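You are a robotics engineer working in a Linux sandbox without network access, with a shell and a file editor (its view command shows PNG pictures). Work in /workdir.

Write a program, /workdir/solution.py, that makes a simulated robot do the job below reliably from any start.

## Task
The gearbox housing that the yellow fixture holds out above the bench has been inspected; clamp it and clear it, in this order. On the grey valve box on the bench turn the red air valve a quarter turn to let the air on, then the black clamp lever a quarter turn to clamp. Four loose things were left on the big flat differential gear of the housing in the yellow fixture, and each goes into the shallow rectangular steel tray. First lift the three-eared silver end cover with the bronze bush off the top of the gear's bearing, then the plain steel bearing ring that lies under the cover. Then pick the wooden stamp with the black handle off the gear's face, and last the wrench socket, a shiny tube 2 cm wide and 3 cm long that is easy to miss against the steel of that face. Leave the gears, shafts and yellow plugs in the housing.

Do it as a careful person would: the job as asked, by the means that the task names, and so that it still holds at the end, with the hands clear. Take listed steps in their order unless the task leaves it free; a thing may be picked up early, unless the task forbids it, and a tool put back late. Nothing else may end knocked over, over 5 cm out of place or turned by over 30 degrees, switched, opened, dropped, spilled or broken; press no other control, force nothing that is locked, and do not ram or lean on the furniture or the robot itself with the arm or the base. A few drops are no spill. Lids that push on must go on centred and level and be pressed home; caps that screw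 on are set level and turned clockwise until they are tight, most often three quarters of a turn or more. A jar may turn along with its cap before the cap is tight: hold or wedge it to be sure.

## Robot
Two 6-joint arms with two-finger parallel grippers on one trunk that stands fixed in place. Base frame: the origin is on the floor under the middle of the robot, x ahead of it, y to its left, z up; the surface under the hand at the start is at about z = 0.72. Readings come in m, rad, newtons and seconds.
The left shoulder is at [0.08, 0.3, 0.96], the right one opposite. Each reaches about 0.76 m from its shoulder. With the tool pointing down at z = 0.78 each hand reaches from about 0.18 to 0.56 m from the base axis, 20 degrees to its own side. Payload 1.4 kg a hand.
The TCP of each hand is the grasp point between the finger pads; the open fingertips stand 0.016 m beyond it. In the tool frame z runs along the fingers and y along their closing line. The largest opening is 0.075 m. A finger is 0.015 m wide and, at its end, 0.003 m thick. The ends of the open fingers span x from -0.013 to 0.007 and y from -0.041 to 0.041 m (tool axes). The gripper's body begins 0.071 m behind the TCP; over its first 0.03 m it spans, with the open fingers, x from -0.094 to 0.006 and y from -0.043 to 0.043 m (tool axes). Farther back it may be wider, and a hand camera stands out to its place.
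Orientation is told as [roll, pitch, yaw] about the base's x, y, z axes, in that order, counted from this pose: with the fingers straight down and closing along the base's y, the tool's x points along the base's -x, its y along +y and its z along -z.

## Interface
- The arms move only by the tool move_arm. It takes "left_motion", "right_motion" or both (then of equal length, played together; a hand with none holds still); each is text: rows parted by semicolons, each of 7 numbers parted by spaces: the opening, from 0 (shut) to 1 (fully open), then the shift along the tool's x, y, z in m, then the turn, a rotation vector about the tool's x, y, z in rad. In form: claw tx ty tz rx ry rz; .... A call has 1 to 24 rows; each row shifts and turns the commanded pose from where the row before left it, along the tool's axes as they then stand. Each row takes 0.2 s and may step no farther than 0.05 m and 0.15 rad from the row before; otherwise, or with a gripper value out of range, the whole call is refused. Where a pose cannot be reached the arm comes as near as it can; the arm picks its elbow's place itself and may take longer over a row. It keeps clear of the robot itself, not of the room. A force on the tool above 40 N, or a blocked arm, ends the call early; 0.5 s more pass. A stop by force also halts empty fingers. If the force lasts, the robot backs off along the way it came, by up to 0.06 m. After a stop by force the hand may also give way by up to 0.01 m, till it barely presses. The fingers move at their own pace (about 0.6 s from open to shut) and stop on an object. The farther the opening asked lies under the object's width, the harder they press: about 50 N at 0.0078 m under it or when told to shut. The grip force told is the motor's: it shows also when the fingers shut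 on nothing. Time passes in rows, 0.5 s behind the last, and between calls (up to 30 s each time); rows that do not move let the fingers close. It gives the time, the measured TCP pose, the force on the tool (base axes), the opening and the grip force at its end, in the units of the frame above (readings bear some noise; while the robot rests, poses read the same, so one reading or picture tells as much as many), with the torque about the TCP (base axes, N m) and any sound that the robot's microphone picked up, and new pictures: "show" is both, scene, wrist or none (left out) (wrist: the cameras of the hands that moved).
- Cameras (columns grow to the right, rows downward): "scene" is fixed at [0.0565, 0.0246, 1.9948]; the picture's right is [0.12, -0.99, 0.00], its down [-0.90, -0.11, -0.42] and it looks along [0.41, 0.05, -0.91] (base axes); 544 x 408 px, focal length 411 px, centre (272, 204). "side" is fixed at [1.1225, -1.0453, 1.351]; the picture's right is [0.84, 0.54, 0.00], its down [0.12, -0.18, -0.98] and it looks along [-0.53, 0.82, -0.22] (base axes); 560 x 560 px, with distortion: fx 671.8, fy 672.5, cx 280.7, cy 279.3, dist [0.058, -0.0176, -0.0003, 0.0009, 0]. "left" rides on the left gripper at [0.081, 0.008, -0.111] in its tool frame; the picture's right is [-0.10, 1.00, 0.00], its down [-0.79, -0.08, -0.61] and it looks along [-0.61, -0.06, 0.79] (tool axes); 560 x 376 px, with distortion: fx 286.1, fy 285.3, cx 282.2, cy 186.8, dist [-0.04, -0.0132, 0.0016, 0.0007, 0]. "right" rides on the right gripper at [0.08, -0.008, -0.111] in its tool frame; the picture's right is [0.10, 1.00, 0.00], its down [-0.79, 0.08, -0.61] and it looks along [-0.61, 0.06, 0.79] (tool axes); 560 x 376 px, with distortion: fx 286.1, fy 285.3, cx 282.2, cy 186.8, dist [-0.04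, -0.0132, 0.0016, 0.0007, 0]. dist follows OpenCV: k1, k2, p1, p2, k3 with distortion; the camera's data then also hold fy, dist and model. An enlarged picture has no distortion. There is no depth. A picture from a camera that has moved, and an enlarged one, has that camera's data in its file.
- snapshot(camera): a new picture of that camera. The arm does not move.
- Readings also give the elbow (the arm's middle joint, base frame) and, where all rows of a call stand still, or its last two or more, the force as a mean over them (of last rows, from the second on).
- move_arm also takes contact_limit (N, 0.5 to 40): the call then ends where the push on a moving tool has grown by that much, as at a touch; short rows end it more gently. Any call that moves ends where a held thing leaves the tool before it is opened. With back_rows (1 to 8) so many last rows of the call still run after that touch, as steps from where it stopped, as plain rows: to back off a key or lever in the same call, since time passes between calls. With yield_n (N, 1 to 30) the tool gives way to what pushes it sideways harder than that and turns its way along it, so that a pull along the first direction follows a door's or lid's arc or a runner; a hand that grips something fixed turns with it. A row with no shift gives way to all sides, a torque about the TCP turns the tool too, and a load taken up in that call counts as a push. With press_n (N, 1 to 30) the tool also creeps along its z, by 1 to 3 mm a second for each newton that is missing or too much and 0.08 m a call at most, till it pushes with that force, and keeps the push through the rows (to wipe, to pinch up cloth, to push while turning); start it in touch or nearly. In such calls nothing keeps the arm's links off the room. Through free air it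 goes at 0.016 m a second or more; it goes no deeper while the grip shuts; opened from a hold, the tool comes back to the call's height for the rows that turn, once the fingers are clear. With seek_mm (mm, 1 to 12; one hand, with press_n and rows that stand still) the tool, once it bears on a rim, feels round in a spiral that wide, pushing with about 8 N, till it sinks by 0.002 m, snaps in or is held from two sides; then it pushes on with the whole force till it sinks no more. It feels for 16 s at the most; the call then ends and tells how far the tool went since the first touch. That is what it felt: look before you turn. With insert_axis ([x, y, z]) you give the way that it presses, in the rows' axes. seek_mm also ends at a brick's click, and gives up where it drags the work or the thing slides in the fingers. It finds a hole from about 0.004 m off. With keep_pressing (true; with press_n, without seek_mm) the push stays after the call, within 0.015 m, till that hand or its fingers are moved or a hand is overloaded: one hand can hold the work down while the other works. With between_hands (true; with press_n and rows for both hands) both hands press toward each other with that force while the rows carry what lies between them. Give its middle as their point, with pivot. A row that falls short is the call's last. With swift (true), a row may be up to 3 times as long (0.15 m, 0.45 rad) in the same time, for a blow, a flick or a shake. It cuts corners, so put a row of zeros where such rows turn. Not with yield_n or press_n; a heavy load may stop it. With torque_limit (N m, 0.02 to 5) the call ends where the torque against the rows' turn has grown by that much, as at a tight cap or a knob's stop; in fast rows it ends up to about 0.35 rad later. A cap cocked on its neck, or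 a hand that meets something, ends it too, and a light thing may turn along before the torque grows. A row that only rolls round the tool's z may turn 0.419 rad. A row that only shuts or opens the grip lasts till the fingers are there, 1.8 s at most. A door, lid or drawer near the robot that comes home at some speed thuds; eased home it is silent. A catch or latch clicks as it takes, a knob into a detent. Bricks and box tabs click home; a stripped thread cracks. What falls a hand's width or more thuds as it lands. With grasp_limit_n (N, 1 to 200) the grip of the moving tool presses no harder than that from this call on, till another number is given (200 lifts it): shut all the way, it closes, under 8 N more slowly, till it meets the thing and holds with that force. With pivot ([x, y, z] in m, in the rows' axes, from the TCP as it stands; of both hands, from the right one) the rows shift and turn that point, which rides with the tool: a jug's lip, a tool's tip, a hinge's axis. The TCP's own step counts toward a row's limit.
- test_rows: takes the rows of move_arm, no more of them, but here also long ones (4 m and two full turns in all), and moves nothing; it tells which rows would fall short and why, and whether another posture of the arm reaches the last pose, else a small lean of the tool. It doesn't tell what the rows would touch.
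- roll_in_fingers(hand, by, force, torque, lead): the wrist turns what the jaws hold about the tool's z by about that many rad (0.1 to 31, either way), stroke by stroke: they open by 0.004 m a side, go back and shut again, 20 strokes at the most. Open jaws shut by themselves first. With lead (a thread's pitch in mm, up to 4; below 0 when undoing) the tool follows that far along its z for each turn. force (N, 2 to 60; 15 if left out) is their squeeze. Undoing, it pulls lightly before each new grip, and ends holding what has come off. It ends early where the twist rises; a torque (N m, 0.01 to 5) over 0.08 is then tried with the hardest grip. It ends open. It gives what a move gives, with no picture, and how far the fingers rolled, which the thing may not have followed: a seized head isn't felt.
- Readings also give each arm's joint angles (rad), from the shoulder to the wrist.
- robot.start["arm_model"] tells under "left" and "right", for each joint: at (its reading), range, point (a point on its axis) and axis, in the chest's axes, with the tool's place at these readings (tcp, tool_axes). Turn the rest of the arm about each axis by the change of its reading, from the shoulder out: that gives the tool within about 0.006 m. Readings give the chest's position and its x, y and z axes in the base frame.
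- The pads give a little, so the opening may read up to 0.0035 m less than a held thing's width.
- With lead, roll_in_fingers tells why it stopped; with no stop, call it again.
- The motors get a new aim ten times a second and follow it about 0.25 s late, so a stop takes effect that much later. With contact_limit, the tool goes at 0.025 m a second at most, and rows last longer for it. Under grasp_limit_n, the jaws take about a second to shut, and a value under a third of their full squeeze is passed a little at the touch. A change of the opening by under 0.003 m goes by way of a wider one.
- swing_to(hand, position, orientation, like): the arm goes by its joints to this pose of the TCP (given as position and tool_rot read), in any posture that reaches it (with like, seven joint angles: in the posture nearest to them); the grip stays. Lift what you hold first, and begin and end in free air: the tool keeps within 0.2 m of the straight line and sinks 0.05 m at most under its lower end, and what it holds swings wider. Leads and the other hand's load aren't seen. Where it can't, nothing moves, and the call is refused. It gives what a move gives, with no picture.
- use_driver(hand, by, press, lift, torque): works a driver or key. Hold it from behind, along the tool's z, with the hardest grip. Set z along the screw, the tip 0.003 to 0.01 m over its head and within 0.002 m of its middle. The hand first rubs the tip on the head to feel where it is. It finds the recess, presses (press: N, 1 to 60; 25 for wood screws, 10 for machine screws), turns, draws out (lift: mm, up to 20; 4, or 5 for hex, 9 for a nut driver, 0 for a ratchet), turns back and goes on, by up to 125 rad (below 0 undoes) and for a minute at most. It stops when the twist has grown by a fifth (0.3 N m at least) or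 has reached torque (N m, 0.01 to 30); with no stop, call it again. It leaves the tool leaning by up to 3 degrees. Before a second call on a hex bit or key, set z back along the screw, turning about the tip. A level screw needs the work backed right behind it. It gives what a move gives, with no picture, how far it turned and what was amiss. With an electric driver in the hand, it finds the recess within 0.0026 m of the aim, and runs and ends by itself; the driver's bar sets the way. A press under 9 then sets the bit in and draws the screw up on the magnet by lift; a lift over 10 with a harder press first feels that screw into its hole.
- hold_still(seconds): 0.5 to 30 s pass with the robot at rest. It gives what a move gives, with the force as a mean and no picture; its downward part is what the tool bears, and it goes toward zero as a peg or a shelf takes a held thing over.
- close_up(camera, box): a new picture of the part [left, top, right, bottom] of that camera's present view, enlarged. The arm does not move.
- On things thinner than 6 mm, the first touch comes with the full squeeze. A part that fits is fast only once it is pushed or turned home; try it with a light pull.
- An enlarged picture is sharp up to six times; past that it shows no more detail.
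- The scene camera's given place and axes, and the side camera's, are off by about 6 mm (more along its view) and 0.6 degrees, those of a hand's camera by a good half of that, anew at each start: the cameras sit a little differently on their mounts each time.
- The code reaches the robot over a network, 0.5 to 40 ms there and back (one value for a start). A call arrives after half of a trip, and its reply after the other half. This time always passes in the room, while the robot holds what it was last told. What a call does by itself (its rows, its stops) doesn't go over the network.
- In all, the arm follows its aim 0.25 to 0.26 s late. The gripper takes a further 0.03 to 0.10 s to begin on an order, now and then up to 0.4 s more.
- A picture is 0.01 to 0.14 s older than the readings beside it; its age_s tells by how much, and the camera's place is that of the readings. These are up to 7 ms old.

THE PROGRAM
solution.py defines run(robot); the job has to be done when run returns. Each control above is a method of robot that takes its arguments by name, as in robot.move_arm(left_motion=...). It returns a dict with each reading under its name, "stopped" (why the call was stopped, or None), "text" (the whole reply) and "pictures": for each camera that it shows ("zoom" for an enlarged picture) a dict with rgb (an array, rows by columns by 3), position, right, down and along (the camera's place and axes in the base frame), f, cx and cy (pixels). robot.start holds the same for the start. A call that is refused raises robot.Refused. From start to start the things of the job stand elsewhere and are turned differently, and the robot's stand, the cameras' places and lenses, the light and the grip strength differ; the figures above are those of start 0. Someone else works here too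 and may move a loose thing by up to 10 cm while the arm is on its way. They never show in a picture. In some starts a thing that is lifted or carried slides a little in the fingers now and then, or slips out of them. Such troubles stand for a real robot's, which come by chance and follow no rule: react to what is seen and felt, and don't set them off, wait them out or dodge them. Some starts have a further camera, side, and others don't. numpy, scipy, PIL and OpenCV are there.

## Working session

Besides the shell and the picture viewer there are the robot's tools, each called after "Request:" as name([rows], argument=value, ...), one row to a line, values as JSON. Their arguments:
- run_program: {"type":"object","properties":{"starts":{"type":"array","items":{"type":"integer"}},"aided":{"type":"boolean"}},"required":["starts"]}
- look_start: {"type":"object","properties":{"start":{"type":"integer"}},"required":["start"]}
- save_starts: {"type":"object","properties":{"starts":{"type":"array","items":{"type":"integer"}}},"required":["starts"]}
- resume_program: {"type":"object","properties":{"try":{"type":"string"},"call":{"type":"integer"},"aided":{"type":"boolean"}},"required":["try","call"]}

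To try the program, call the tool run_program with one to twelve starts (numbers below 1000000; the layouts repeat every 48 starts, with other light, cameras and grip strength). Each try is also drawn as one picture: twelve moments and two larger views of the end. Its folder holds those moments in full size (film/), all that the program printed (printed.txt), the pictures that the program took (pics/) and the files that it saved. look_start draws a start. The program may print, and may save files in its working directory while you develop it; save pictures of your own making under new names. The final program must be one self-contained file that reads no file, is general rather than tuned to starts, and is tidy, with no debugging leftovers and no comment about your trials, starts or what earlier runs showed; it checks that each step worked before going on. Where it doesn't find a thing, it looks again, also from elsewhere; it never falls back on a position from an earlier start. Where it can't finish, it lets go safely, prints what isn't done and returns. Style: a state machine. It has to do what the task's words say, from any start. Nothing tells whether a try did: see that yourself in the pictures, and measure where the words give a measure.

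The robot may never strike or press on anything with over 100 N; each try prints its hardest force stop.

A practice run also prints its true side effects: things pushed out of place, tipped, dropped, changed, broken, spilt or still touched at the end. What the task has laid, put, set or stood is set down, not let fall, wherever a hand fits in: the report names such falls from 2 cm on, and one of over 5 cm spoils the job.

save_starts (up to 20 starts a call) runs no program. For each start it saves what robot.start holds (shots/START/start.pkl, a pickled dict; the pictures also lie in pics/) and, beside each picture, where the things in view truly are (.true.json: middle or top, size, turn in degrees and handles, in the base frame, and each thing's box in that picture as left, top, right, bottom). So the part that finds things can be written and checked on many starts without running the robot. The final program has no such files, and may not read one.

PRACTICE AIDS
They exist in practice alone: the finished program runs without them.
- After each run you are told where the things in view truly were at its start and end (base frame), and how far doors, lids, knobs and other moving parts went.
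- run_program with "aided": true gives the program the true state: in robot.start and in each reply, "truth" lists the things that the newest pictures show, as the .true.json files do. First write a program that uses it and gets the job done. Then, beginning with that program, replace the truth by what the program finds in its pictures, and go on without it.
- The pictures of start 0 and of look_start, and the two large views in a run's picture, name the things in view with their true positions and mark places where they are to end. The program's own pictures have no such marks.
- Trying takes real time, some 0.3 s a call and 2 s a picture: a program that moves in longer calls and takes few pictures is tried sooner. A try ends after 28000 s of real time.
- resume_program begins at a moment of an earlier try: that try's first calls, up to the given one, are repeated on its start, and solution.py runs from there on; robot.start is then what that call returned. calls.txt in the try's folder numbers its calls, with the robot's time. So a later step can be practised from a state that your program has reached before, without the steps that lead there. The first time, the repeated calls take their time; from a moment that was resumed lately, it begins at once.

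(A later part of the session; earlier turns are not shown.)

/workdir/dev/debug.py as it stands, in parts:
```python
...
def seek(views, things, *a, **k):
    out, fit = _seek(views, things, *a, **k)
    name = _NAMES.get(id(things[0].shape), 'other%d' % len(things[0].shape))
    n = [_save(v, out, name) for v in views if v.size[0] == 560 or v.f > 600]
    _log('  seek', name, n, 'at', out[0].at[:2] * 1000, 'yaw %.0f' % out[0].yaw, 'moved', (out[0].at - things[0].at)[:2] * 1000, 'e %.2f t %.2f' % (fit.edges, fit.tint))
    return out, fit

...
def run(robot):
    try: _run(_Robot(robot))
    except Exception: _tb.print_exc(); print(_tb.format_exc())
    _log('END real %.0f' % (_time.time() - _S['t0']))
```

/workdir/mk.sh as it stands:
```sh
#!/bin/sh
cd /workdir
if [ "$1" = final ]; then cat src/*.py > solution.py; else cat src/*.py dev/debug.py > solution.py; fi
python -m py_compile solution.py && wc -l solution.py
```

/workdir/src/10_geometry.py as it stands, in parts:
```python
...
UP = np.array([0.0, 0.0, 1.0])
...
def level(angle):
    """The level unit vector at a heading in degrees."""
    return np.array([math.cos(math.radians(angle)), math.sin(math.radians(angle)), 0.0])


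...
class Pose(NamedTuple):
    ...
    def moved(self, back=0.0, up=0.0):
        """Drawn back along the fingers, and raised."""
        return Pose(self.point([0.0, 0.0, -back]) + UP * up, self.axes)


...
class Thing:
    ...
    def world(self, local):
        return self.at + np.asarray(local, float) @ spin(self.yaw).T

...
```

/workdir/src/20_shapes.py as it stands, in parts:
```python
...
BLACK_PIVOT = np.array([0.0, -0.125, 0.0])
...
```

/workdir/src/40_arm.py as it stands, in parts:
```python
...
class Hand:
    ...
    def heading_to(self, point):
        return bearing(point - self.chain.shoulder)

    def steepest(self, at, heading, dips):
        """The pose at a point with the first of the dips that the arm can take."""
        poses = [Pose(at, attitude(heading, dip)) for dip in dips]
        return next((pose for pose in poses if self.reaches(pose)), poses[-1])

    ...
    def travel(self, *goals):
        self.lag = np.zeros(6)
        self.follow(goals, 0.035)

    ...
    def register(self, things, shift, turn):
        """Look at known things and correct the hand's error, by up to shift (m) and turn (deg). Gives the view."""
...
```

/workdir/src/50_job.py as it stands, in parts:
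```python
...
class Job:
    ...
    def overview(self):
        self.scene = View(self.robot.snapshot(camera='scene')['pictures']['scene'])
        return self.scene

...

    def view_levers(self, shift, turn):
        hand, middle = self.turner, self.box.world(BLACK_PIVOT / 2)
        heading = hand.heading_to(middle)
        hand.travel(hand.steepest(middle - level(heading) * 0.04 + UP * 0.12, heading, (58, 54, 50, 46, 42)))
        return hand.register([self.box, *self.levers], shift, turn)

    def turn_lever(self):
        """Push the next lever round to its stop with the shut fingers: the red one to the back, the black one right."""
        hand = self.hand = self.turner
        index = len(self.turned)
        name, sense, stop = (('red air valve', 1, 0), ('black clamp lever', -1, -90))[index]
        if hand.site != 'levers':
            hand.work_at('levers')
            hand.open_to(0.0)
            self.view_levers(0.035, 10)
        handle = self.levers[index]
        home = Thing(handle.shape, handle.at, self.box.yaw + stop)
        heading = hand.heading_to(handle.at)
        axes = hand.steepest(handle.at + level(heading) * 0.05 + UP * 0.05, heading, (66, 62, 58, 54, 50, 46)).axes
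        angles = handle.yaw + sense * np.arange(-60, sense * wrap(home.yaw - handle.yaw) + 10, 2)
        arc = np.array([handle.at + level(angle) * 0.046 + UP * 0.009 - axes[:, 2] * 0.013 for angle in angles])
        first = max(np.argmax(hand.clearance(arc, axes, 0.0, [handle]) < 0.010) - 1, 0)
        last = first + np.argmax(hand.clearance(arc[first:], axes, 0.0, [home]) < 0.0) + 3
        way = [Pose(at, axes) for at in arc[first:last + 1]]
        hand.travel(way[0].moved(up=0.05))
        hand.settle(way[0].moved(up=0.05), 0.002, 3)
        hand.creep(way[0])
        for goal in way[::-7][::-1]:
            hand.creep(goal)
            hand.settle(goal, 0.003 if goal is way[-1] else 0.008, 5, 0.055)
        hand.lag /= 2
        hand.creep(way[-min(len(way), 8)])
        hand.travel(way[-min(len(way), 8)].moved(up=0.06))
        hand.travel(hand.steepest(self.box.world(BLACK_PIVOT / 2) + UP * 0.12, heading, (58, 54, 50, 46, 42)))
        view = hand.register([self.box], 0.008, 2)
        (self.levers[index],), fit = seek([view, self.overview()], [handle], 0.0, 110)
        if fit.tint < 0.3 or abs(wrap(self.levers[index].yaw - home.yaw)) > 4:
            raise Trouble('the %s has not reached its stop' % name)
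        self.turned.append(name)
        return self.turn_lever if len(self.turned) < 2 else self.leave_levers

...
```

View /tmp/v/a.png

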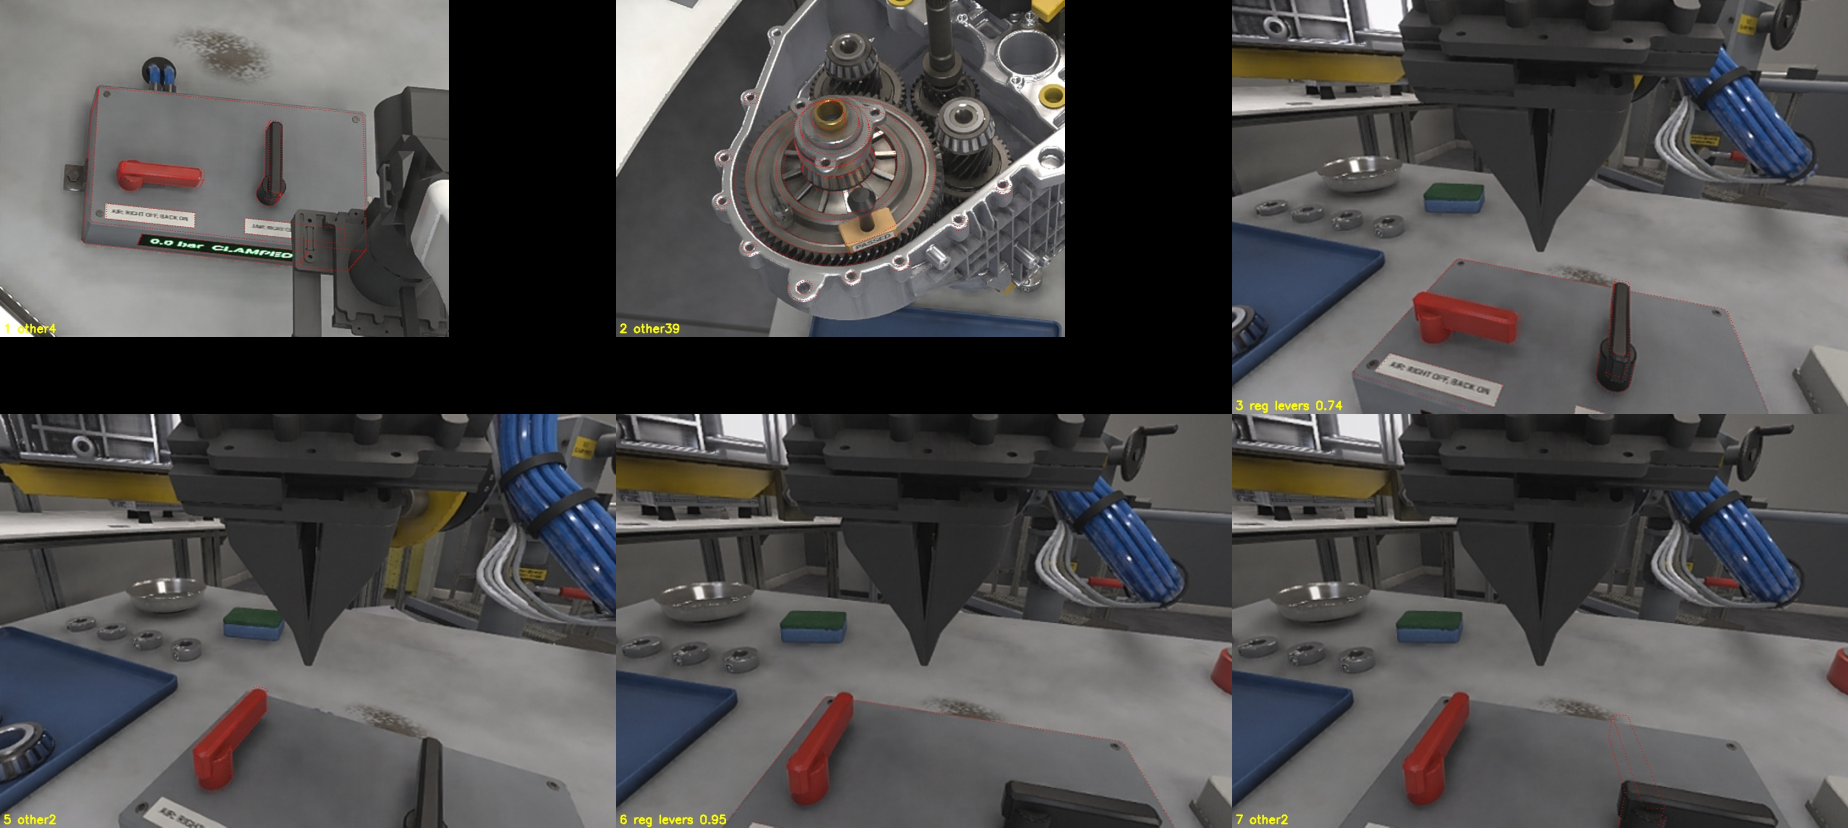

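```bash
cd /workdir; python - <<'E'
s=open('src/50_job.py').read()
s=s.replace('''    def view_levers(self, shift, turn):
        hand, middle = self.turner, self.box.world(BLACK_PIVOT / 2)
        heading = hand.heading_to(middle)
        hand.travel(hand.steepest(middle - level(heading) * 0.04 + UP * 0.12, heading, (58, 54, 50, 46, 42)))
        return hand.register([self.box, *self.levers], shift, turn)
''','''    def above_levers(self):
        middle = self.box.world(BLACK_PIVOT / 2)
        heading = self.turner.heading_to(middle)
        return self.turner.steepest(middle - level(heading) * 0.08 + UP * 0.115, heading, (62, 58, 54, 50, 46, 42))
''')
s=s.replace('''            self.view_levers(0.035, 10)
''','''            hand.travel(self.above_levers())
            hand.register([self.box, *self.levers], 0.035, 10)
''')
s=s.replace('''        hand.travel(way[-min(len(way), 8)].moved(up=0.06))
        hand.travel(hand.steepest(self.box.world(BLACK_PIVOT / 2) + UP * 0.12, heading, (58, 54, 50, 46, 42)))
        view = hand.register([self.box], 0.008, 2)
        (self.levers[index],), fit = seek([view, self.overview()], [handle], 0.0, 110)
''','''        hand.travel(way[-min(len(way), 8)].moved(up=0.06), self.above_levers())
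        view = hand.register([self.box], 0.008, 2)
        (self.levers[index],), fit = seek([view], [home], 0.0, 100)
''')
open('src/50_job.py','w').write(s)
E
sed -i 's/except Exception: _tb.print_exc(); print(_tb.format_exc())/except Trouble: pass\n    except Exception: print(_tb.format_exc())/' dev/debug.py
# keep the tool's reply short: log goes to a file
sed -i "s/^def _log(\*a): .*/def _log(*a):\n    with open('log.txt', 'a') as f: print('[%5.1f]' % _S['sim'], *a, file=f)\n    if a[0] in ('TROUBLE', '  STOP') or a[0].startswith('END'): print('[%5.1f]' % _S['sim'], *[str(x)[:150] for x in a])/" dev/debug.py; ./mk.sh
```

```text
973 solution.py
```

Request:
run_program(starts=[0], aided=true)

```text
start 0: the program ran to its end; ended at 277 s after 191 calls; force stops 0; side effects: none; picture: runs/012_start0/film.png
truly, at the start (base frame, m): red air valve middle [0.58, -0.146, 0.794], turned to 0.0 degrees (shut 0.0, open 90.0); black clamp lever middle [0.596, -0.255, 0.794], turned to 90.0 degrees (shut 0.0, open 90.0); bearing end cover middle [0.63, 0.246, 1.227], turned -90.0 degrees; steel drip tray middle [0.365, -0.03, 0.732], turned -38.0 degrees; bearing outer ring middle [0.627, 0.249, 1.209], turned -90.0 degrees; inspection stamp middle [0.558, 0.208, 1.195], turned -59.0 degrees; socket middle [0.565, 0.29, 1.175], turned -90.0 degrees; taper roller bearing middle [0.56, 0.31, 0.735], turned -90.0 degrees; taper roller bearing middle [0.56, 0.23, 0.735], turned -60.0 degrees; taper roller bearing middle [0.56, 0.15, 0.735], turned -30.0 degrees; blue parts tray middle [0.61, 0.19, 0.729], turned -90.0 degrees; plugs drawer middle [0.386, -0.07, 0.597], slid to 0.0 (shut 0.0, open 0.36); taper roller bearing middle [0.56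, 0.07, 0.735], turned 0.0 degrees; bolts drawer middle [0.386, -0.57, 0.597], slid to 0.0 (shut 0.0, open 0.36); differential gear middle [0.627, 0.249, 1.111], turned -39.0 degrees; gauge plunger middle [0.64, -0.63, 0.801], slid to -0.0 (shut 0.0, open 0.037)
truly, at the end (base frame, m): red air valve middle [0.596, -0.13, 0.794], turned to 90.0 degrees (shut 0.0, open 90.0); black clamp lever middle [0.58, -0.271, 0.794], turned to -0.0 degrees (shut 0.0, open 90.0); bearing end cover middle [0.363, -0.084, 0.734], turned -133.0 degrees; steel drip tray middle [0.365, -0.03, 0.732], turned -38.0 degrees; bearing outer ring middle [0.379, 0.005, 0.732], turned -71.0 degrees; inspection stamp middle [0.448, -0.012, 0.764], turned -110.0 degrees; socket middle [0.565, 0.29, 1.175], turned -90.0 degrees; differential gear middle [0.627, 0.249, 1.111], turned -39.0 degrees; wide-gear output shaft middle [0.758, 0.261, 1.079], turned -5.0 degrees; short-pinion output shaft middle [0.682, 0.135, 1.082], turned -22.0 degrees; gearbox housing middle [0.706, 0.218, 1.061], turned -39.0 degrees; input shaft middle [0.786, 0.173, 1.125], turned 12.0 degrees; yellow dust plug middle [0.857, 0.227, 1.151], turned -66.0 degrees; yellow dust plug middle [0.743, 0.053, 1.151], turned -66.0 degrees; bolts drawer middle [0.386, -0.57, 0.597], slid to 0.0 (shut 0.0, open 0.36); gauge lifting lever middle [0.645, -0.674, 0.858], turned to -0.0 degrees (shut 0.0, open 60.0)
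truly, parts that move: red air valve turns from 0 (shut) to 90 (open) degrees: 0 at the start, 0 to 90 on the way, 90 at the end; black clamp lever turns from 0 (shut) to 90 (open) degrees: 90 at the start, -0 to 90 on the way, -0 at the end; plugs drawer slides from 0 (shut) to 360 (open) mm: 0 at the start, 0 to 0 on the way, 0 at the end; bolts drawer slides from 0 (shut) to 360 (open) mm: 0 at the start, 0 to 0 on the way, 0 at the end; gauge plunger slides from 0 (shut) to 37 (open) mm: -0 at the start, -0 to -0 on the way, -0 at the end; gauge lifting lever turns from 0 (shut) to 60 (open) degrees: -0 at the start, -0 to -0 on the way, -0 at the end; bronze bush slides from 0 (shut) to 11 (open) mm: 0 at the start, 0 to 0 on the way, 0 at the end; yellow clamp jaw slides from -3 (shut) to 40 (open) mm: 0.7 at the start, 0.7 to 0.7 on the way, 0.7 at the end
[276.8] TROUBLE the socket is not where it was
[276.8] END real 302
```

```bash
cd /workdir; sed -n '/leave_levers/,$p' runs/012_start0/log.txt | cut -c1-170 | tr -s ' '
```

```text
[ 71.3] STATE leave_levers end cover real 83
[ 75.4] STATE view_gear end cover real 85
[ 79.1] seek bearing end cover [8] at [644.5 251.5] yaw -1 moved [ 3.7 -1.9] e 0.46 t 0.64
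[ 79.1] seek bearing outer ring [9] at [646.2 254.2] yaw -1 moved [5.5 0.8] e 0.30 t 0.00
[ 79.1] seek inspection stamp [10] at [572.4 213.4] yaw -60 moved [-68.4 -40. ] e 0.55 t 0.38
[ 79.1] seek inspection stamp [11] at [572.5 213.4] yaw -59 moved [0.1 0. ] e 0.55 t 0.39
[ 79.1] register gear 12 (0.03, 11) e 0.37 offset [12.6 7. -0. ] change [12.6 7. -0. ] twist [0.7 1.3 1.2]
[ 79.1] seek socket [13, 14] at [569.4 229.4] yaw 0 moved [-71.4 -23.9] e 0.30 t 0.00
[ 79.1] seek socket [15, 16] at [568.8 229. ] yaw 0 moved [-0.6 -0.4] e 0.33 t 0.00
[ 79.1] STATE approach end cover real 95
[ 79.1] plan_grip [ 637.8 252.1 1235.3] heading -5 dip 15 gap 9.5 local 
[ 90.1] settle [ 589.7 256.2 1256.3] n 1 [4, -2, 0] -> [-0.2 -0.7 -1.1] lag [ 3.6 -1.6 0.5] F [-3.6 0.7 -2.4]
[ 90.1] register gear 17 (0.008, 2.5) e 0.35 offset [12. 8. -2.] change [-0.6 1. -1.9] twist [0.6 1.7 1.6]
[ 90.1] seek bearing end cover [18] at [642.9 252.2] yaw -1 moved [-1.6 0.7] e 0.25 t 0.44
[ 92.5] settle [ 609.2 255.1 1245.6] n 0 [1, -1, 0] -> [ 0.7 -0.5 -0.3] lag [ 3.6 -1.6 0.5] F [-8.7 0.6 -8.4]
[ 92.5] register gear 19 (0.004, 1) e 0.29 offset [12.5 7.4 -2.6] change [ 0.5 -0.6 -0.7] twist [0.5 1.6 1.7]
[ 92.5] seek bearing end cover [20] at [643.1 251.5] yaw -1 moved [ 0.2 -0.7] e 0.33 t 0.37
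[ 92.5] STATE take end cover real 106
[ 99.8] settle [ 615.2 253.9 1243. ] n 6 [6, -1, -2] -> [ 1. 0.6 -0.8] lag [-2.4 -0.3 5.7] F [-1.9 0.7 -2.2]
[103.2] settle [ 636.3 252.1 1235.3] n 2 [4, 0, -9] -> [-0.7 0.2 -0.8] lag [ 3.4 0.7 -6.9] F [-0.8 0.5 0.6]
[104.5] jaws 0.0 0.0532 F [-0.1 -0.6 0.9]
[108.6] STATE carry end cover real 120
[111.1] TRUTH bearing end cover [371. 275. 936.] -93.0 [0.896, 0.976]
[111.1] seek steel drip tray [] at [379.1 -29.9] yaw -38 moved [-0.4 0. ] e 0.65 t 0.00
[114.3] TRUTH bearing end cover [362. -1. 852.] -135.0 [0.81, 0.893]
[114.3] register tray 21 (0.035, 10) e 0.50 offset [15.8 6.1 1.2] change [15.8 6.1 1.2] twist [-0.5 1.8 1.5]
[114.3] STATE lay_down end cover real 128
[114.3] plan_place [365.1 -68.4 742.6] heading -48 dip 36 gap 18.5 local [ 12.4 -39. 22.6]
[120.9] settle [365.1 -68.4 807.6] n 3 [4, -7, 8] -> [ 0.9 -0.7 1.7] lag [ 6.3 -10.1 12.6] F [ 0.4 1.6 -1.8]
[120.9] TRUTH bearing end cover [352. -69. 787.] -134.0 [0.761, 0.814]
[120.9] register tray 22 (0.012, 3) e 0.51 offset [13.7 10.9 -4.8] change [-2.1 4.8 -6. ] twist [0.5 1.3 2.5]
[122.8] settle [365.1 -68.4 787.6] n 0 [1, -2, -1] -> [ 0.7 -1.5 -0.6] lag [ 6.3 -10.1 12.6] F [-1.6 3.5 1.3]
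[126.5] jaws 0.9200000000000002 0.0691 F [ 0.4 -0.3 -0.2]
[130.6] TRUTH bearing end cover [362. -84. 734.] -133.0 [0.724, 0.744]
[130.6] register tray 23 (0.012, 3) e 0.69 offset [14.9 6. 0.8] change [ 1.2 -4.8 5.5] twist [0.2 1.5 1.9]
[130.6] seek bearing end cover [24] at [377.7 -84.9] yaw -43 moved [ 8.9 -12.4] e 0.49 t 0.78
[130.6] STATE view_gear bearing ring real 145
[136.1] seek bearing outer ring [25] at [642.7 254.6] yaw -1 moved [-3.5 0.4] e 0.56 t 0.00
[136.1] seek inspection stamp [26] at [572.4 213.4] yaw -59 moved [-68.4 -40. ] e 0.55 t 0.39
[136.1] seek inspection stamp [27] at [572.5 213.4] yaw -59 moved [0.1 0. ] e 0.55 t 0.39
[136.1] register gear 28 (0.008, 2) e 0.36 offset [13.5 6.8 -1.2] change [ 1. -0.6 1.4] twist [0.8 1. 1.4]
[136.1] seek socket [29, 30] at [569.4 229.5] yaw 0 moved [-71.4 -23.9] e 0.30 t 0.00
[136.1] seek socket [31, 32] at [568.7 229. ] yaw 0 moved [-0.7 -0.5] e 0.31 t 0.00
[136.1] STATE approach bearing ring real 155
[136.1] plan_grip [ 637.8 259.4 1211.5] heading -45 dip 12 gap 8.8 local 
[151.9] settle [ 603. 293.7 1229.9] n 3 [4, -1, -6] -> [-1.2 0.9 2.1] lag [ 1.7 -2.4 -2.9] F [0.7 0.9 0.6]
[151.9] register gear 33 (0.008, 2.5) e 0.38 offset [15.1 8.4 -1. ] change [1.6 1.6 0.2] twist [ 0.1 -0.8 0.9]
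[151.9] seek bearing outer ring [34] at [641.4 255.3] yaw -1 moved [-1.3 0.7] e 0.45 t 0.00
[156.2] settle [ 617.1 279.3 1220.3] n 2 [0, 1, -1] -> [-0.5 0.4 0.2] lag [ 1.2 -1.4 -2.4] F [-5. -0.6 -5.4]
[156.2] register gear 35 (0.004, 1) e 0.33 offset [15.4 7.6 -0.5] change [ 0.3 -0.7 0.5] twist [ 0.4 -0.5 0.7]
[156.2] seek bearing outer ring [36] at [642. 254.2] yaw -1 moved [ 0.6 -1. ] e 0.38 t 0.00
[156.2] STATE take bearing ring real 175
[161.4] settle [ 621.8 274.2 1218. ] n 4 [4, -4, -3] -> [-0.2 -0.5 0.4] lag [-5.4 0.1 8.9] F [ 2.7 -0.1 -1. ]
[164.9] settle [ 637.2 259. 1211.5] n 2 [7, -2, -14] -> [ 0. 0.1 -0.6] lag [ 2.5 -1.3 -3.8] F [-5.7 -1.5 -4.1]
[166.3] jaws 0.0 0.0678 F [-5.6 -1. -1.1]
[169.9] STATE carry bearing ring real 187
[172.5] TRUTH bearing outer ring [384. 248. 920.] -60.0 [0.881, 0.96]
[172.5] seek steel drip tray [] at [379.5 -30.1] yaw -38 moved [ 0.3 -0.2] e 0.65 t 0.00
[175.6] TRUTH bearing outer ring [373. -34. 833.] -97.0 [0.792, 0.874]
[175.6] register tray 37 (0.012, 3) e 0.49 offset [15.7 6.1 -0.4] change [ 0.8 0.1 -1.2] twist [-0.3 1.5 1.7]
[175.6] STATE lay_down bearing ring real 196
[175.6] plan_place [375.8 22.8 735.8] heading -33 dip 40 gap 11.1 local [-35.3 39.5 15.8]
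[182.2] settle [375.8 22.8 800.8] n 3 [-16, 19, 25] -> [ 0.5 -1. 12.4] lag [-15.2 15.4 20. ] F [ 0.7 -0.8 -1.8]
[182.2] TRUTH bearing outer ring [364. 20. 780.] -75.0 [0.751, 0.808]
[182.2] register tray 38 (0.012, 3) e 0.46 offset [16.2 4.8 -3.9] change [ 0.4 -1.3 -3.4] twist [-0. 0.9 2. ]
[187.1] settle [375.8 22.8 780.8] n 3 [0, 0, 8] -> [ 1.1 -0.6 9.6] lag [-14.9 15.9 20. ] F [-1.8 0.9 -0.4]
[190.2] jaws 1.0 0.0749 F [-0.2 0. 2.2]
[194.1] TRUTH bearing outer ring [378. 5. 732.] -71.0 [0.724, 0.74]
[194.1] register tray 39 (0.012, 3) e 0.69 offset [17.6 6.8 -0.5] change [1.4 2. 3.4] twist [0.1 1.5 1.5]
[194.1] seek bearing outer ring [40] at [397. 3.7] yaw 11 moved [ 16.7 -16.2] e 0.98 t 0.00
[194.1] STATE view_gear stamp real 216
[199.6] seek inspection stamp [41] at [572.4 213.4] yaw -59 moved [-68.4 -39.9] e 0.55 t 0.38
[199.6] seek inspection stamp [42] at [572.5 213.5] yaw -59 moved [0. 0.] e 0.55 t 0.38
[199.6] register gear 43 (0.008, 2) e 0.33 offset [14.3 6. -2.4] change [-1.1 -1.7 -1.8] twist [0.6 0.9 1.8]
[199.6] seek socket [44, 45] at [595.6 313.2] yaw 0 moved [-45.1 59.8] e 0.26 t 0.00
[199.6] seek socket [46, 47] at [595.9 313.2] yaw 0 moved [0.2 0.1] e 0.26 t 0.00
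[199.6] STATE approach stamp real 226
[199.6] plan_grip [ 566.3 214.5 1216.2] heading -10 dip 27 gap 28.8 local 
[212.4] settle [ 522.4 222.3 1246.9] n 3 [-16, 19, 18] -> [-3.4 2.2 6.3] lag [-20. 20. 20.] F [ 2.8 -1.8 2.4]
[212.4] register gear 48 (0.008, 2.5) e 0.32 offset [13.1 4.2 -2.6] change [-1.2 -1.8 -0.3] twist [0.8 1.2 1.9]
[212.4] seek inspection stamp [49] at [573.9 213.4] yaw -57 moved [ 1.5 -0.1] e 0.40 t 0.61
[220.7] settle [ 543.2 218.8 1231.9] n 6 [4, 2, -2] -> [-1.5 2.2 7.5] lag [-20. 20. 20.] F [ 3.3 -1.4 4.5]
[220.7] register gear 50 (0.004, 1) e 0.36 offset [13. 4.8 -3. ] change [-0.1 0.6 -0.4] twist [0.9 1.2 1.9]
[220.7] seek inspection stamp [51] at [574.5 213.2] yaw -55 moved [ 0.6 -0.1] e 0.53 t 0.59
[220.7] STATE take stamp real 244
[227.7] settle [ 549.1 217.7 1228.2] n 6 [4, 1, 4] -> [-1.8 0.2 6.5] lag [-19.9 20. 19.1] F [ 8.3 -1.8 8.6]
[231.8] settle [ 568.4 214.3 1216.2] n 3 [4, 0, 3] -> [-2. 1.1 9.4] lag [-20. 20. 20.] F [ 3.4 -0.6 2.1]
[233.2] jaws 0.0 0.0224 F [ 3.8 -1.9 3.4]
[237.1] STATE carry stamp real 257
[239.6] TRUTH inspection stamp [377. 247. 918.] -57.0 [0.876, 0.961]
[239.6] seek steel drip tray [] at [379.4 -29.9] yaw -38 moved [-0. 0.1] e 0.66 t 0.00
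[242.7] TRUTH inspection stamp [367. -31. 835.] -100.0 [0.792, 0.878]
[242.7] register tray 52 (0.012, 3) e 0.40 offset [16.6 7.5 -0.6] change [-0.9 0.7 -0.1] twist [-0. 1.5 1.7]
[242.7] STATE lay_down stamp real 265
[242.7] plan_place [457.7 1.7 778.1] heading -48 dip 36 gap 20.0 local [42.4 73. 58.1]
[249.4] settle [457.7 1.7 843.1] n 3 [-20, 22, 19] -> [ 0.5 -0.1 10.6] lag [-18.4 20. 20. ] F [ 0.9 -0.8 -2.1]
[249.4] TRUTH inspection stamp [440. -2. 816.] -96.0 [0.779, 0.853]
[249.4] register tray 53 (0.012, 3) e 0.56 offset [10.1 6.6 0.3] change [-6.6 -0.9 0.9] twist [0.1 1.9 1.3]
[251.6] settle [457.7 1.7 823.1] n 0 [-1, 1, 2] -> [-0.7 0.7 1.5] lag [-18.4 20. 20. ] F [-0.8 0. 2.3]
[254.9] jaws 0.6666666666666667 0.0499 F [-1.7 -0.2 2.4]
[258.8] TRUTH inspection stamp [448. -12. 764.] -110.0 [0.724, 0.805]
[258.8] register tray 54 (0.012, 3) e 0.65 offset [16.1 6. -0.8] change [ 6. -0.6 -1.1] twist [-0.2 1.5 1.7]
[258.8] seek inspection stamp [55] at [478.5 -8.1] yaw -132 moved [17. -5.6] e 0.33 t 0.55
[258.8] STATE view_gear socket real 285
[264.4] register gear 56 (0.008, 2) e 0.36 offset [18.2 4.8 -3.6] change [ 5.2 -0. -0.6] twist [0.3 1. 1.6]
[264.4] seek socket [57, 58] at [595. 313.] yaw 0 moved [-45.7 59.6] e 0.23 t 0.00
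[264.4] seek socket [59, 60] at [595.3 313. ] yaw 0 moved [0.2 0.1] e 0.23 t 0.00
[264.4] STATE approach socket real 292
[264.4] plan_grip [ 590.9 318.3 1182.5] heading -51 dip 12 gap 9.0 local 
[276.8] settle [ 559.9 356.1 1200.9] n 3 [-22, 18, 28] -> [ 0.9 0.9 -0.1] lag [-20. 20. 20.] F [-4.8 -4.8 -4.6]
[276.8] register gear 61 (0.008, 2.5) e 0.29 offset [13.1 5.1 -1.4] change [-5.1 0.3 2.3] twist [2. 1.6 1.4]
[276.8] seek socket [62] at [597. 311.] yaw 0 moved [ 1.8 -2. ] e 0.14 t 0.00
[276.8] TROUBLE the socket is not where it was
[276.8] END real 302
```

View /workdir/runs/012_start0/film.png

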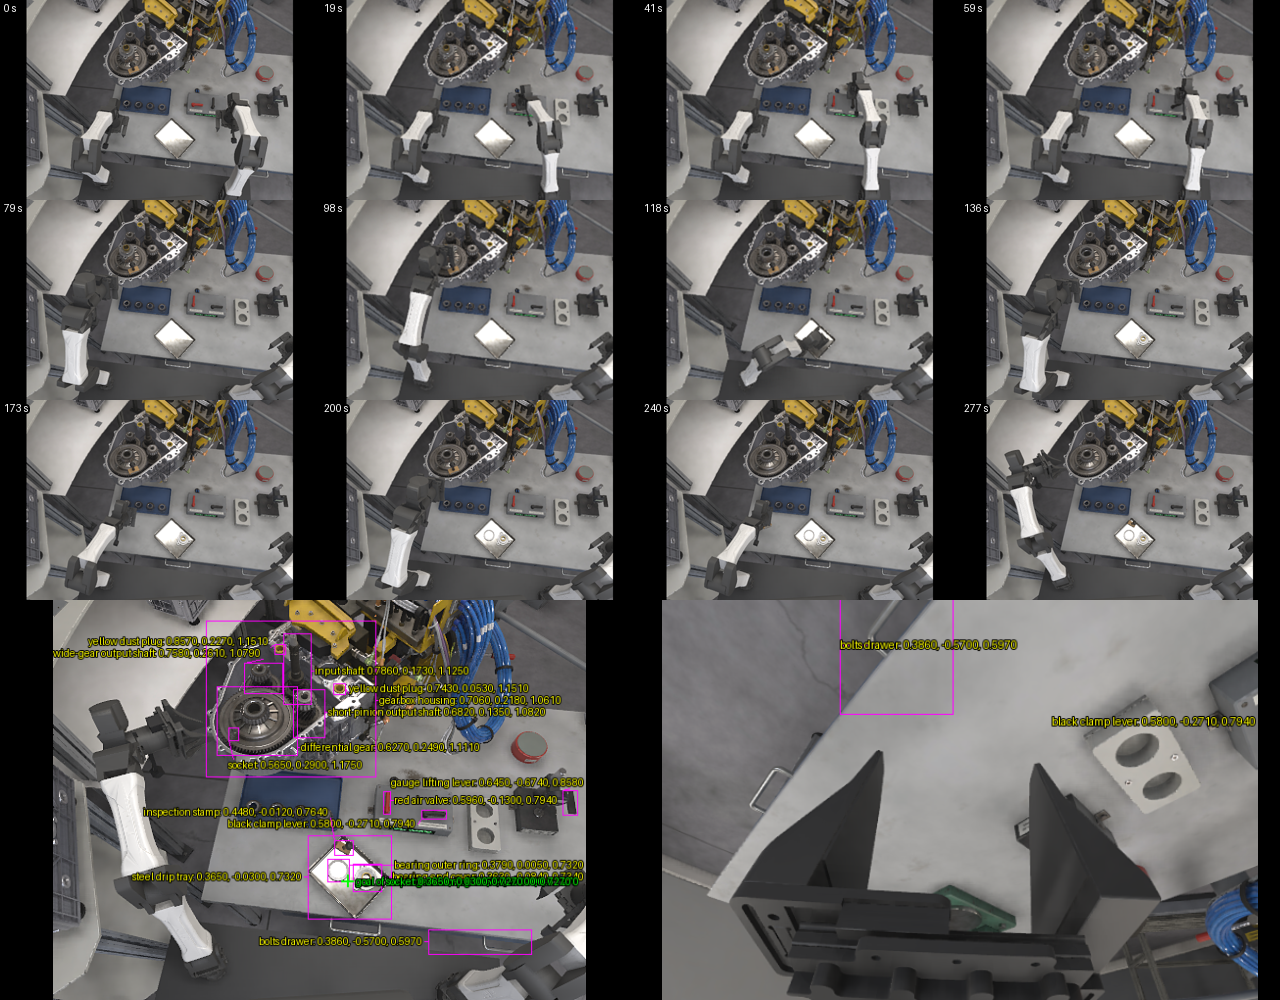

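```bash
cd /workdir; ls; cat mk.sh; cat src/10_geometry.py src/20_shapes.py
```

```text
__pycache__
dev
mk.sh
pics
runs
shots
solution.py
src
start0
#!/bin/sh
cd /workdir
if [ "$1" = final ]; then cat src/*.py > solution.py; else cat src/*.py dev/debug.py > solution.py; fi
python -m py_compile solution.py && wc -l solution.py
import copy
import itertools
import math
from typing import NamedTuple

import cv2
import numpy as np
from scipy.spatial.transform import Rotation

UP = np.array([0.0, 0.0, 1.0])
TOOL_DOWN = np.diag([-1.0, 1.0, -1.0])


# ---------------------------------------------------------------- geometry

def rot(vector):
    return cv2.Rodrigues(np.asarray(vector, float))[0]


def rotvec(matrix):
    return Rotation.from_matrix(matrix).as_rotvec()


def level(angle):
    """The level unit vector at a heading in degrees."""
    return np.array([math.cos(math.radians(angle)), math.sin(math.radians(angle)), 0.0])


def bearing(vector):
    return math.degrees(math.atan2(vector[1], vector[0]))


def wrap(angle):
    return (angle + 180.0) % 360.0 - 180.0


def spin(angle):
    return rot(UP * math.radians(angle))


def attitude(heading, dip):
    """Tool axes: jaws level, fingers pointing along a heading and dipping below the horizon."""
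    return spin(heading) @ rot([0.0, math.radians(dip - 90.0), 0.0]) @ TOOL_DOWN


def squared(axes):
    """The rotation nearest to rounded axes."""
    u, _, vt = np.linalg.svd(axes)
    return u @ vt


class Pose(NamedTuple):
    at: np.ndarray
    axes: np.ndarray

    def point(self, local):
        return self.at + self.axes @ local

    def outward(self, local):
        return Pose(self.point(local.at), self.axes @ local.axes)

    def inward(self, other):
        return Pose((other.at - self.at) @ self.axes, self.axes.T @ other.axes)

    def moved(self, back=0.0, up=0.0):
        """Drawn back along the fingers, and raised."""
        return Pose(self.point([0.0, 0.0, -back]) + UP * up, self.axes)


def sample_line(line, spacing):
    """Evenly spaced points of a polyline, each with a second point a little farther on."""
    run = np.r_[0, np.cumsum(np.linalg.norm(np.diff(line, axis=0), axis=1))]
    count = max(1, round(run[-1] / spacing))
    steps = (np.arange(count)[:, None] + 0.5) * run[-1] / count + [0.0, 3e-4]
    return np.stack([np.interp(steps, run, line[:, k]) for k in range(3)], -1)


class Solid:
    """An upright prism or cone, in millimetres: a rectangle grown by a radius that may taper from foot to top.

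    `seen` names the edges that show in pictures: foot, top, sides."""

    def __init__(self, z, radius=0.0, half=(0, 0), at=(0, 0), seen='fts', tint=None, filled=True, turn=0, arc=(0, 360)):
        self.z, self.radius = np.broadcast_to(z, 2) / 1000.0, np.broadcast_to(radius, 2) / 1000.0
        self.half, self.at = np.array(half) / 1000.0, np.array(at) / 1000.0
        self.seen, self.tint, self.filled, self.axes = seen, tint, filled, spin(turn)[:2, :2]
        angles = np.radians(np.linspace(*arc, 73) + 0.01)
        rays = np.stack([np.cos(angles), np.sin(angles)], 1)
        self.loops = [np.c_[(np.sign(rays) * self.half + radius * rays) @ self.axes.T + self.at, np.full(73, height)]
                      for radius, height in zip(self.radius, self.z)]
        self.middle = np.r_[self.at, self.z.mean()]

    def edges(self, eye, spacing):
        foot, top = self.loops
        shown = [line for line, key in zip(self.loops, 'ft') if key in self.seen]
        if 's' in self.seen:
            sight, middle = foot + top - 2 * eye, self.middle - eye
            spread = sight @ np.cross(middle, UP) / (sight @ middle)
            shown += [np.array([foot[i], top[i]]) for i in (spread.argmin(), spread.argmax())]
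        return np.concatenate([sample_line(line, spacing) for line in shown])

    def distance(self, points):
        flat = np.abs((points[..., :2] - self.at) @ self.axes) - self.half
        x, y, z = flat[..., 0], flat[..., 1], points[..., 2]
        across = (np.hypot(np.maximum(x, 0), np.maximum(y, 0)) + np.minimum(np.maximum(x, y), 0)
                  - np.interp(z, self.z, self.radius))
        along = np.maximum(self.z[0] - z, z - self.z[1])
        return np.hypot(np.maximum(across, 0), np.maximum(along, 0)) + np.minimum(np.maximum(across, along), 0)


class Wire:
    """An edge through given points, in millimetres."""
    seen, tint, filled, middle = True, None, False, np.zeros(3)

    def __init__(self, points):
        self.points = np.array(points) / 1000.0

    def edges(self, eye, spacing):
        return sample_line(self.points, spacing)


class Thing:
    """A shape standing upright somewhere; `at` is the origin of its solids."""

    def __init__(self, shape, at, yaw=0.0):
        self.shape, self.at, self.yaw = shape, np.array(at, float), float(yaw)

    def world(self, local):
        return self.at + np.asarray(local, float) @ spin(self.yaw).T

    def local(self, points):
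        return (points - self.at) @ spin(self.yaw)

    def distance(self, points):
        local = self.local(points)
        return np.min([s.distance(local) for s in self.shape if s.filled] + [np.ones(local.shape[:-1])], axis=0)

    def hides(self, points, eye):
        sight = (eye - points) / np.linalg.norm(eye - points, axis=1, keepdims=True)
        rays = self.local(points[:, None] + sight[:, None] * np.geomspace(0.002, 0.13, 20)[:, None])
        hidden = np.zeros(len(points), bool)
        for solid in self.shape:
            if solid.filled and solid.seen:
                near = np.abs(rays[..., 2] - solid.middle[2]) < np.ptp(solid.z) / 2
                hidden[np.nonzero(near)[0][solid.distance(rays[near]) < -0.0003]] = True
        return hidden

    def sketch(self, view, pixels):
        """Pairs of neighbouring points on the edges, with the tint and a spot inside the solid that each is on."""
        spacing = pixels * np.linalg.norm(self.at - view.eye) / view.f
        parts = [(solid, solid.edges(self.local(view.eye), spacing)) for solid in self.shape if solid.seen]
        return (self.world(np.concatenate([pairs for _, pairs in parts])),
                np.array([solid.tint for solid, pairs in parts for _ in pairs]),
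                self.world(np.concatenate([0.6 * pairs[:, 0] + 0.4 * solid.middle for solid, pairs in parts])))


# ---------------------------------------------------------------- shapes, in millimetres

def mark(z, radius=0.0, half=(0, 0), at=(0, 0), **more):
    """An outline that shows in pictures and takes no room."""
    return Solid(z, radius, half, at, seen='t', filled=False, **more)


BENCH_Z = 0.72
FACE_Z = 1.161
BOX_HEIGHT = 0.055
SEAT = 0.040

GEAR = [Solid((-30, 0), 92, seen='t'), mark(0, 82), Solid((-1, 9), (65, 62), seen='t'), mark(9, 55),
        Solid((17, 20), 35.5, seen='fs'), Solid((20, 36), (35.5, 31), seen='ts'), Solid((9, 40), 27, seen='s')]
BOLTS = [(78, 106), (4, 115), (-46, 105), (-93, 68), (-113, -32), (-92, -74), (-41, -122), (3, -158)]
HOUSING = ([Solid((-200, -2), 111, seen=''), Solid((-20, -2), 15, (12, 0), (-117, 9), seen='', turn=-4),
            mark(-2, 104, arc=(90, 215)), mark(-2, 7, at=(-130, 9)), mark(-2, 15, at=(-129, 9), arc=(85, 265)),
            Solid((-200, -2), 1, (110, 45), (10, -120), seen='', turn=-42),
            Solid((-30, 30), 31, at=(55, -114), seen=''), Solid((-30, 26), 31, at=(131, 12), seen='')]
           + [mark(-2, 4.5, at=bolt) for bolt in BOLTS]
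           + [mark(-2, 9.5, at=bolt, arc=bearing(bolt) + np.array([-80, 80])) for bolt in BOLTS]
           + [Solid((-30, -2), 9.5, at=bolt, seen='') for bolt in BOLTS])
RING = [Solid((0, 16), 34.3)]
COVER = [Solid((0, 9), 35), Solid((9, 20), 27), Solid((20, 31), 14.7, tint='tan')]
STAMP = [Solid((0, 3.5), 0, (24, 12), seen='f'), Solid((3.5, 18), 1, (24, 12), tint='tan'),
         Solid((18, 41), (7, 6.2), seen='s', tint='black'), Solid((41, 54), (6.2, 12.3), seen='s', tint='black'),
         Solid((54, 60), (12.3, 13), seen='s'), Solid((60, 68), (13, 8.3), seen='ts')]
SOCKET = [Solid((0, 28), 9.5)]
TRAY = [Solid((0, 25), 12, (73, 93), filled=False, seen='t'), mark(2, 6, (73, 93))]
VALVE_BOX = [Solid((-55, 0), 3, (66, 121), (25, -90)), mark(0, 0, (7.5, 40), (-31.5, -20)),
             mark(0, 0, (7.5, 45), (-31.5, -150)), Solid((-41, -11), 0, (0, 75), (-45.5, -90), filled=False)]


def lever(tint):
    return [Solid((0, 22), 10.5, seen='fs', tint=tint), Solid((14, 32), 2, (33.5, 3.5), (26, 0), tint=tint)]


FINGER_EDGES = [[(4.4, 41.2, 16.3), (4.4, 45, -8.7), (4.4, 61, -46.7)], [(4.4, 37.3, 13.3), (4.4, 42, -54.5)],
                [(1.4, 38.5, 17.3), (-1.6, 38, 16.5), (-7.6, 38, 14.3), (-19.6, 38.5, 2.3), (-32.8, 39, -12.7),
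                 (-48, 40.4, -29)], [(4.4, 45, -61.2), (4.4, 60, -60.9)]]
OPEN_FINGERS = [Wire(np.array(edge) * [1, side, 1]) for edge in FINGER_EDGES for side in (1, -1)]
FINGER_SECTIONS = [(15, -8, 3.5), (8, -14, 4.5), (0, -21, 6), (-9, -29, 7.5), (-20, -39, 12), (-32, -50, 17),
                   (-46, -62, 23.5), (-60, -70, 23.5)]  # place along the finger, upper edge, thickness
FULL_OPENING = 0.075
SHORT = 0.007  # the TCP stays this far short of a held thing's axis, which spares the camera some room
BLACK_PIVOT = np.array([0.0, -0.125, 0.0])
TRAY_FLOOR = 0.002
TRAY_WALLS = [Solid((0, 25), 1, half, at, seen='') for side in (1, -1)
              for half, at in (((2, 104), (82 * side, 0)), ((84, 2), (0, 102 * side)))]
SHOULDERS = Thing([Solid((820, 905), 10, (125, 420), (50, 0), seen='')], np.zeros(3))
```

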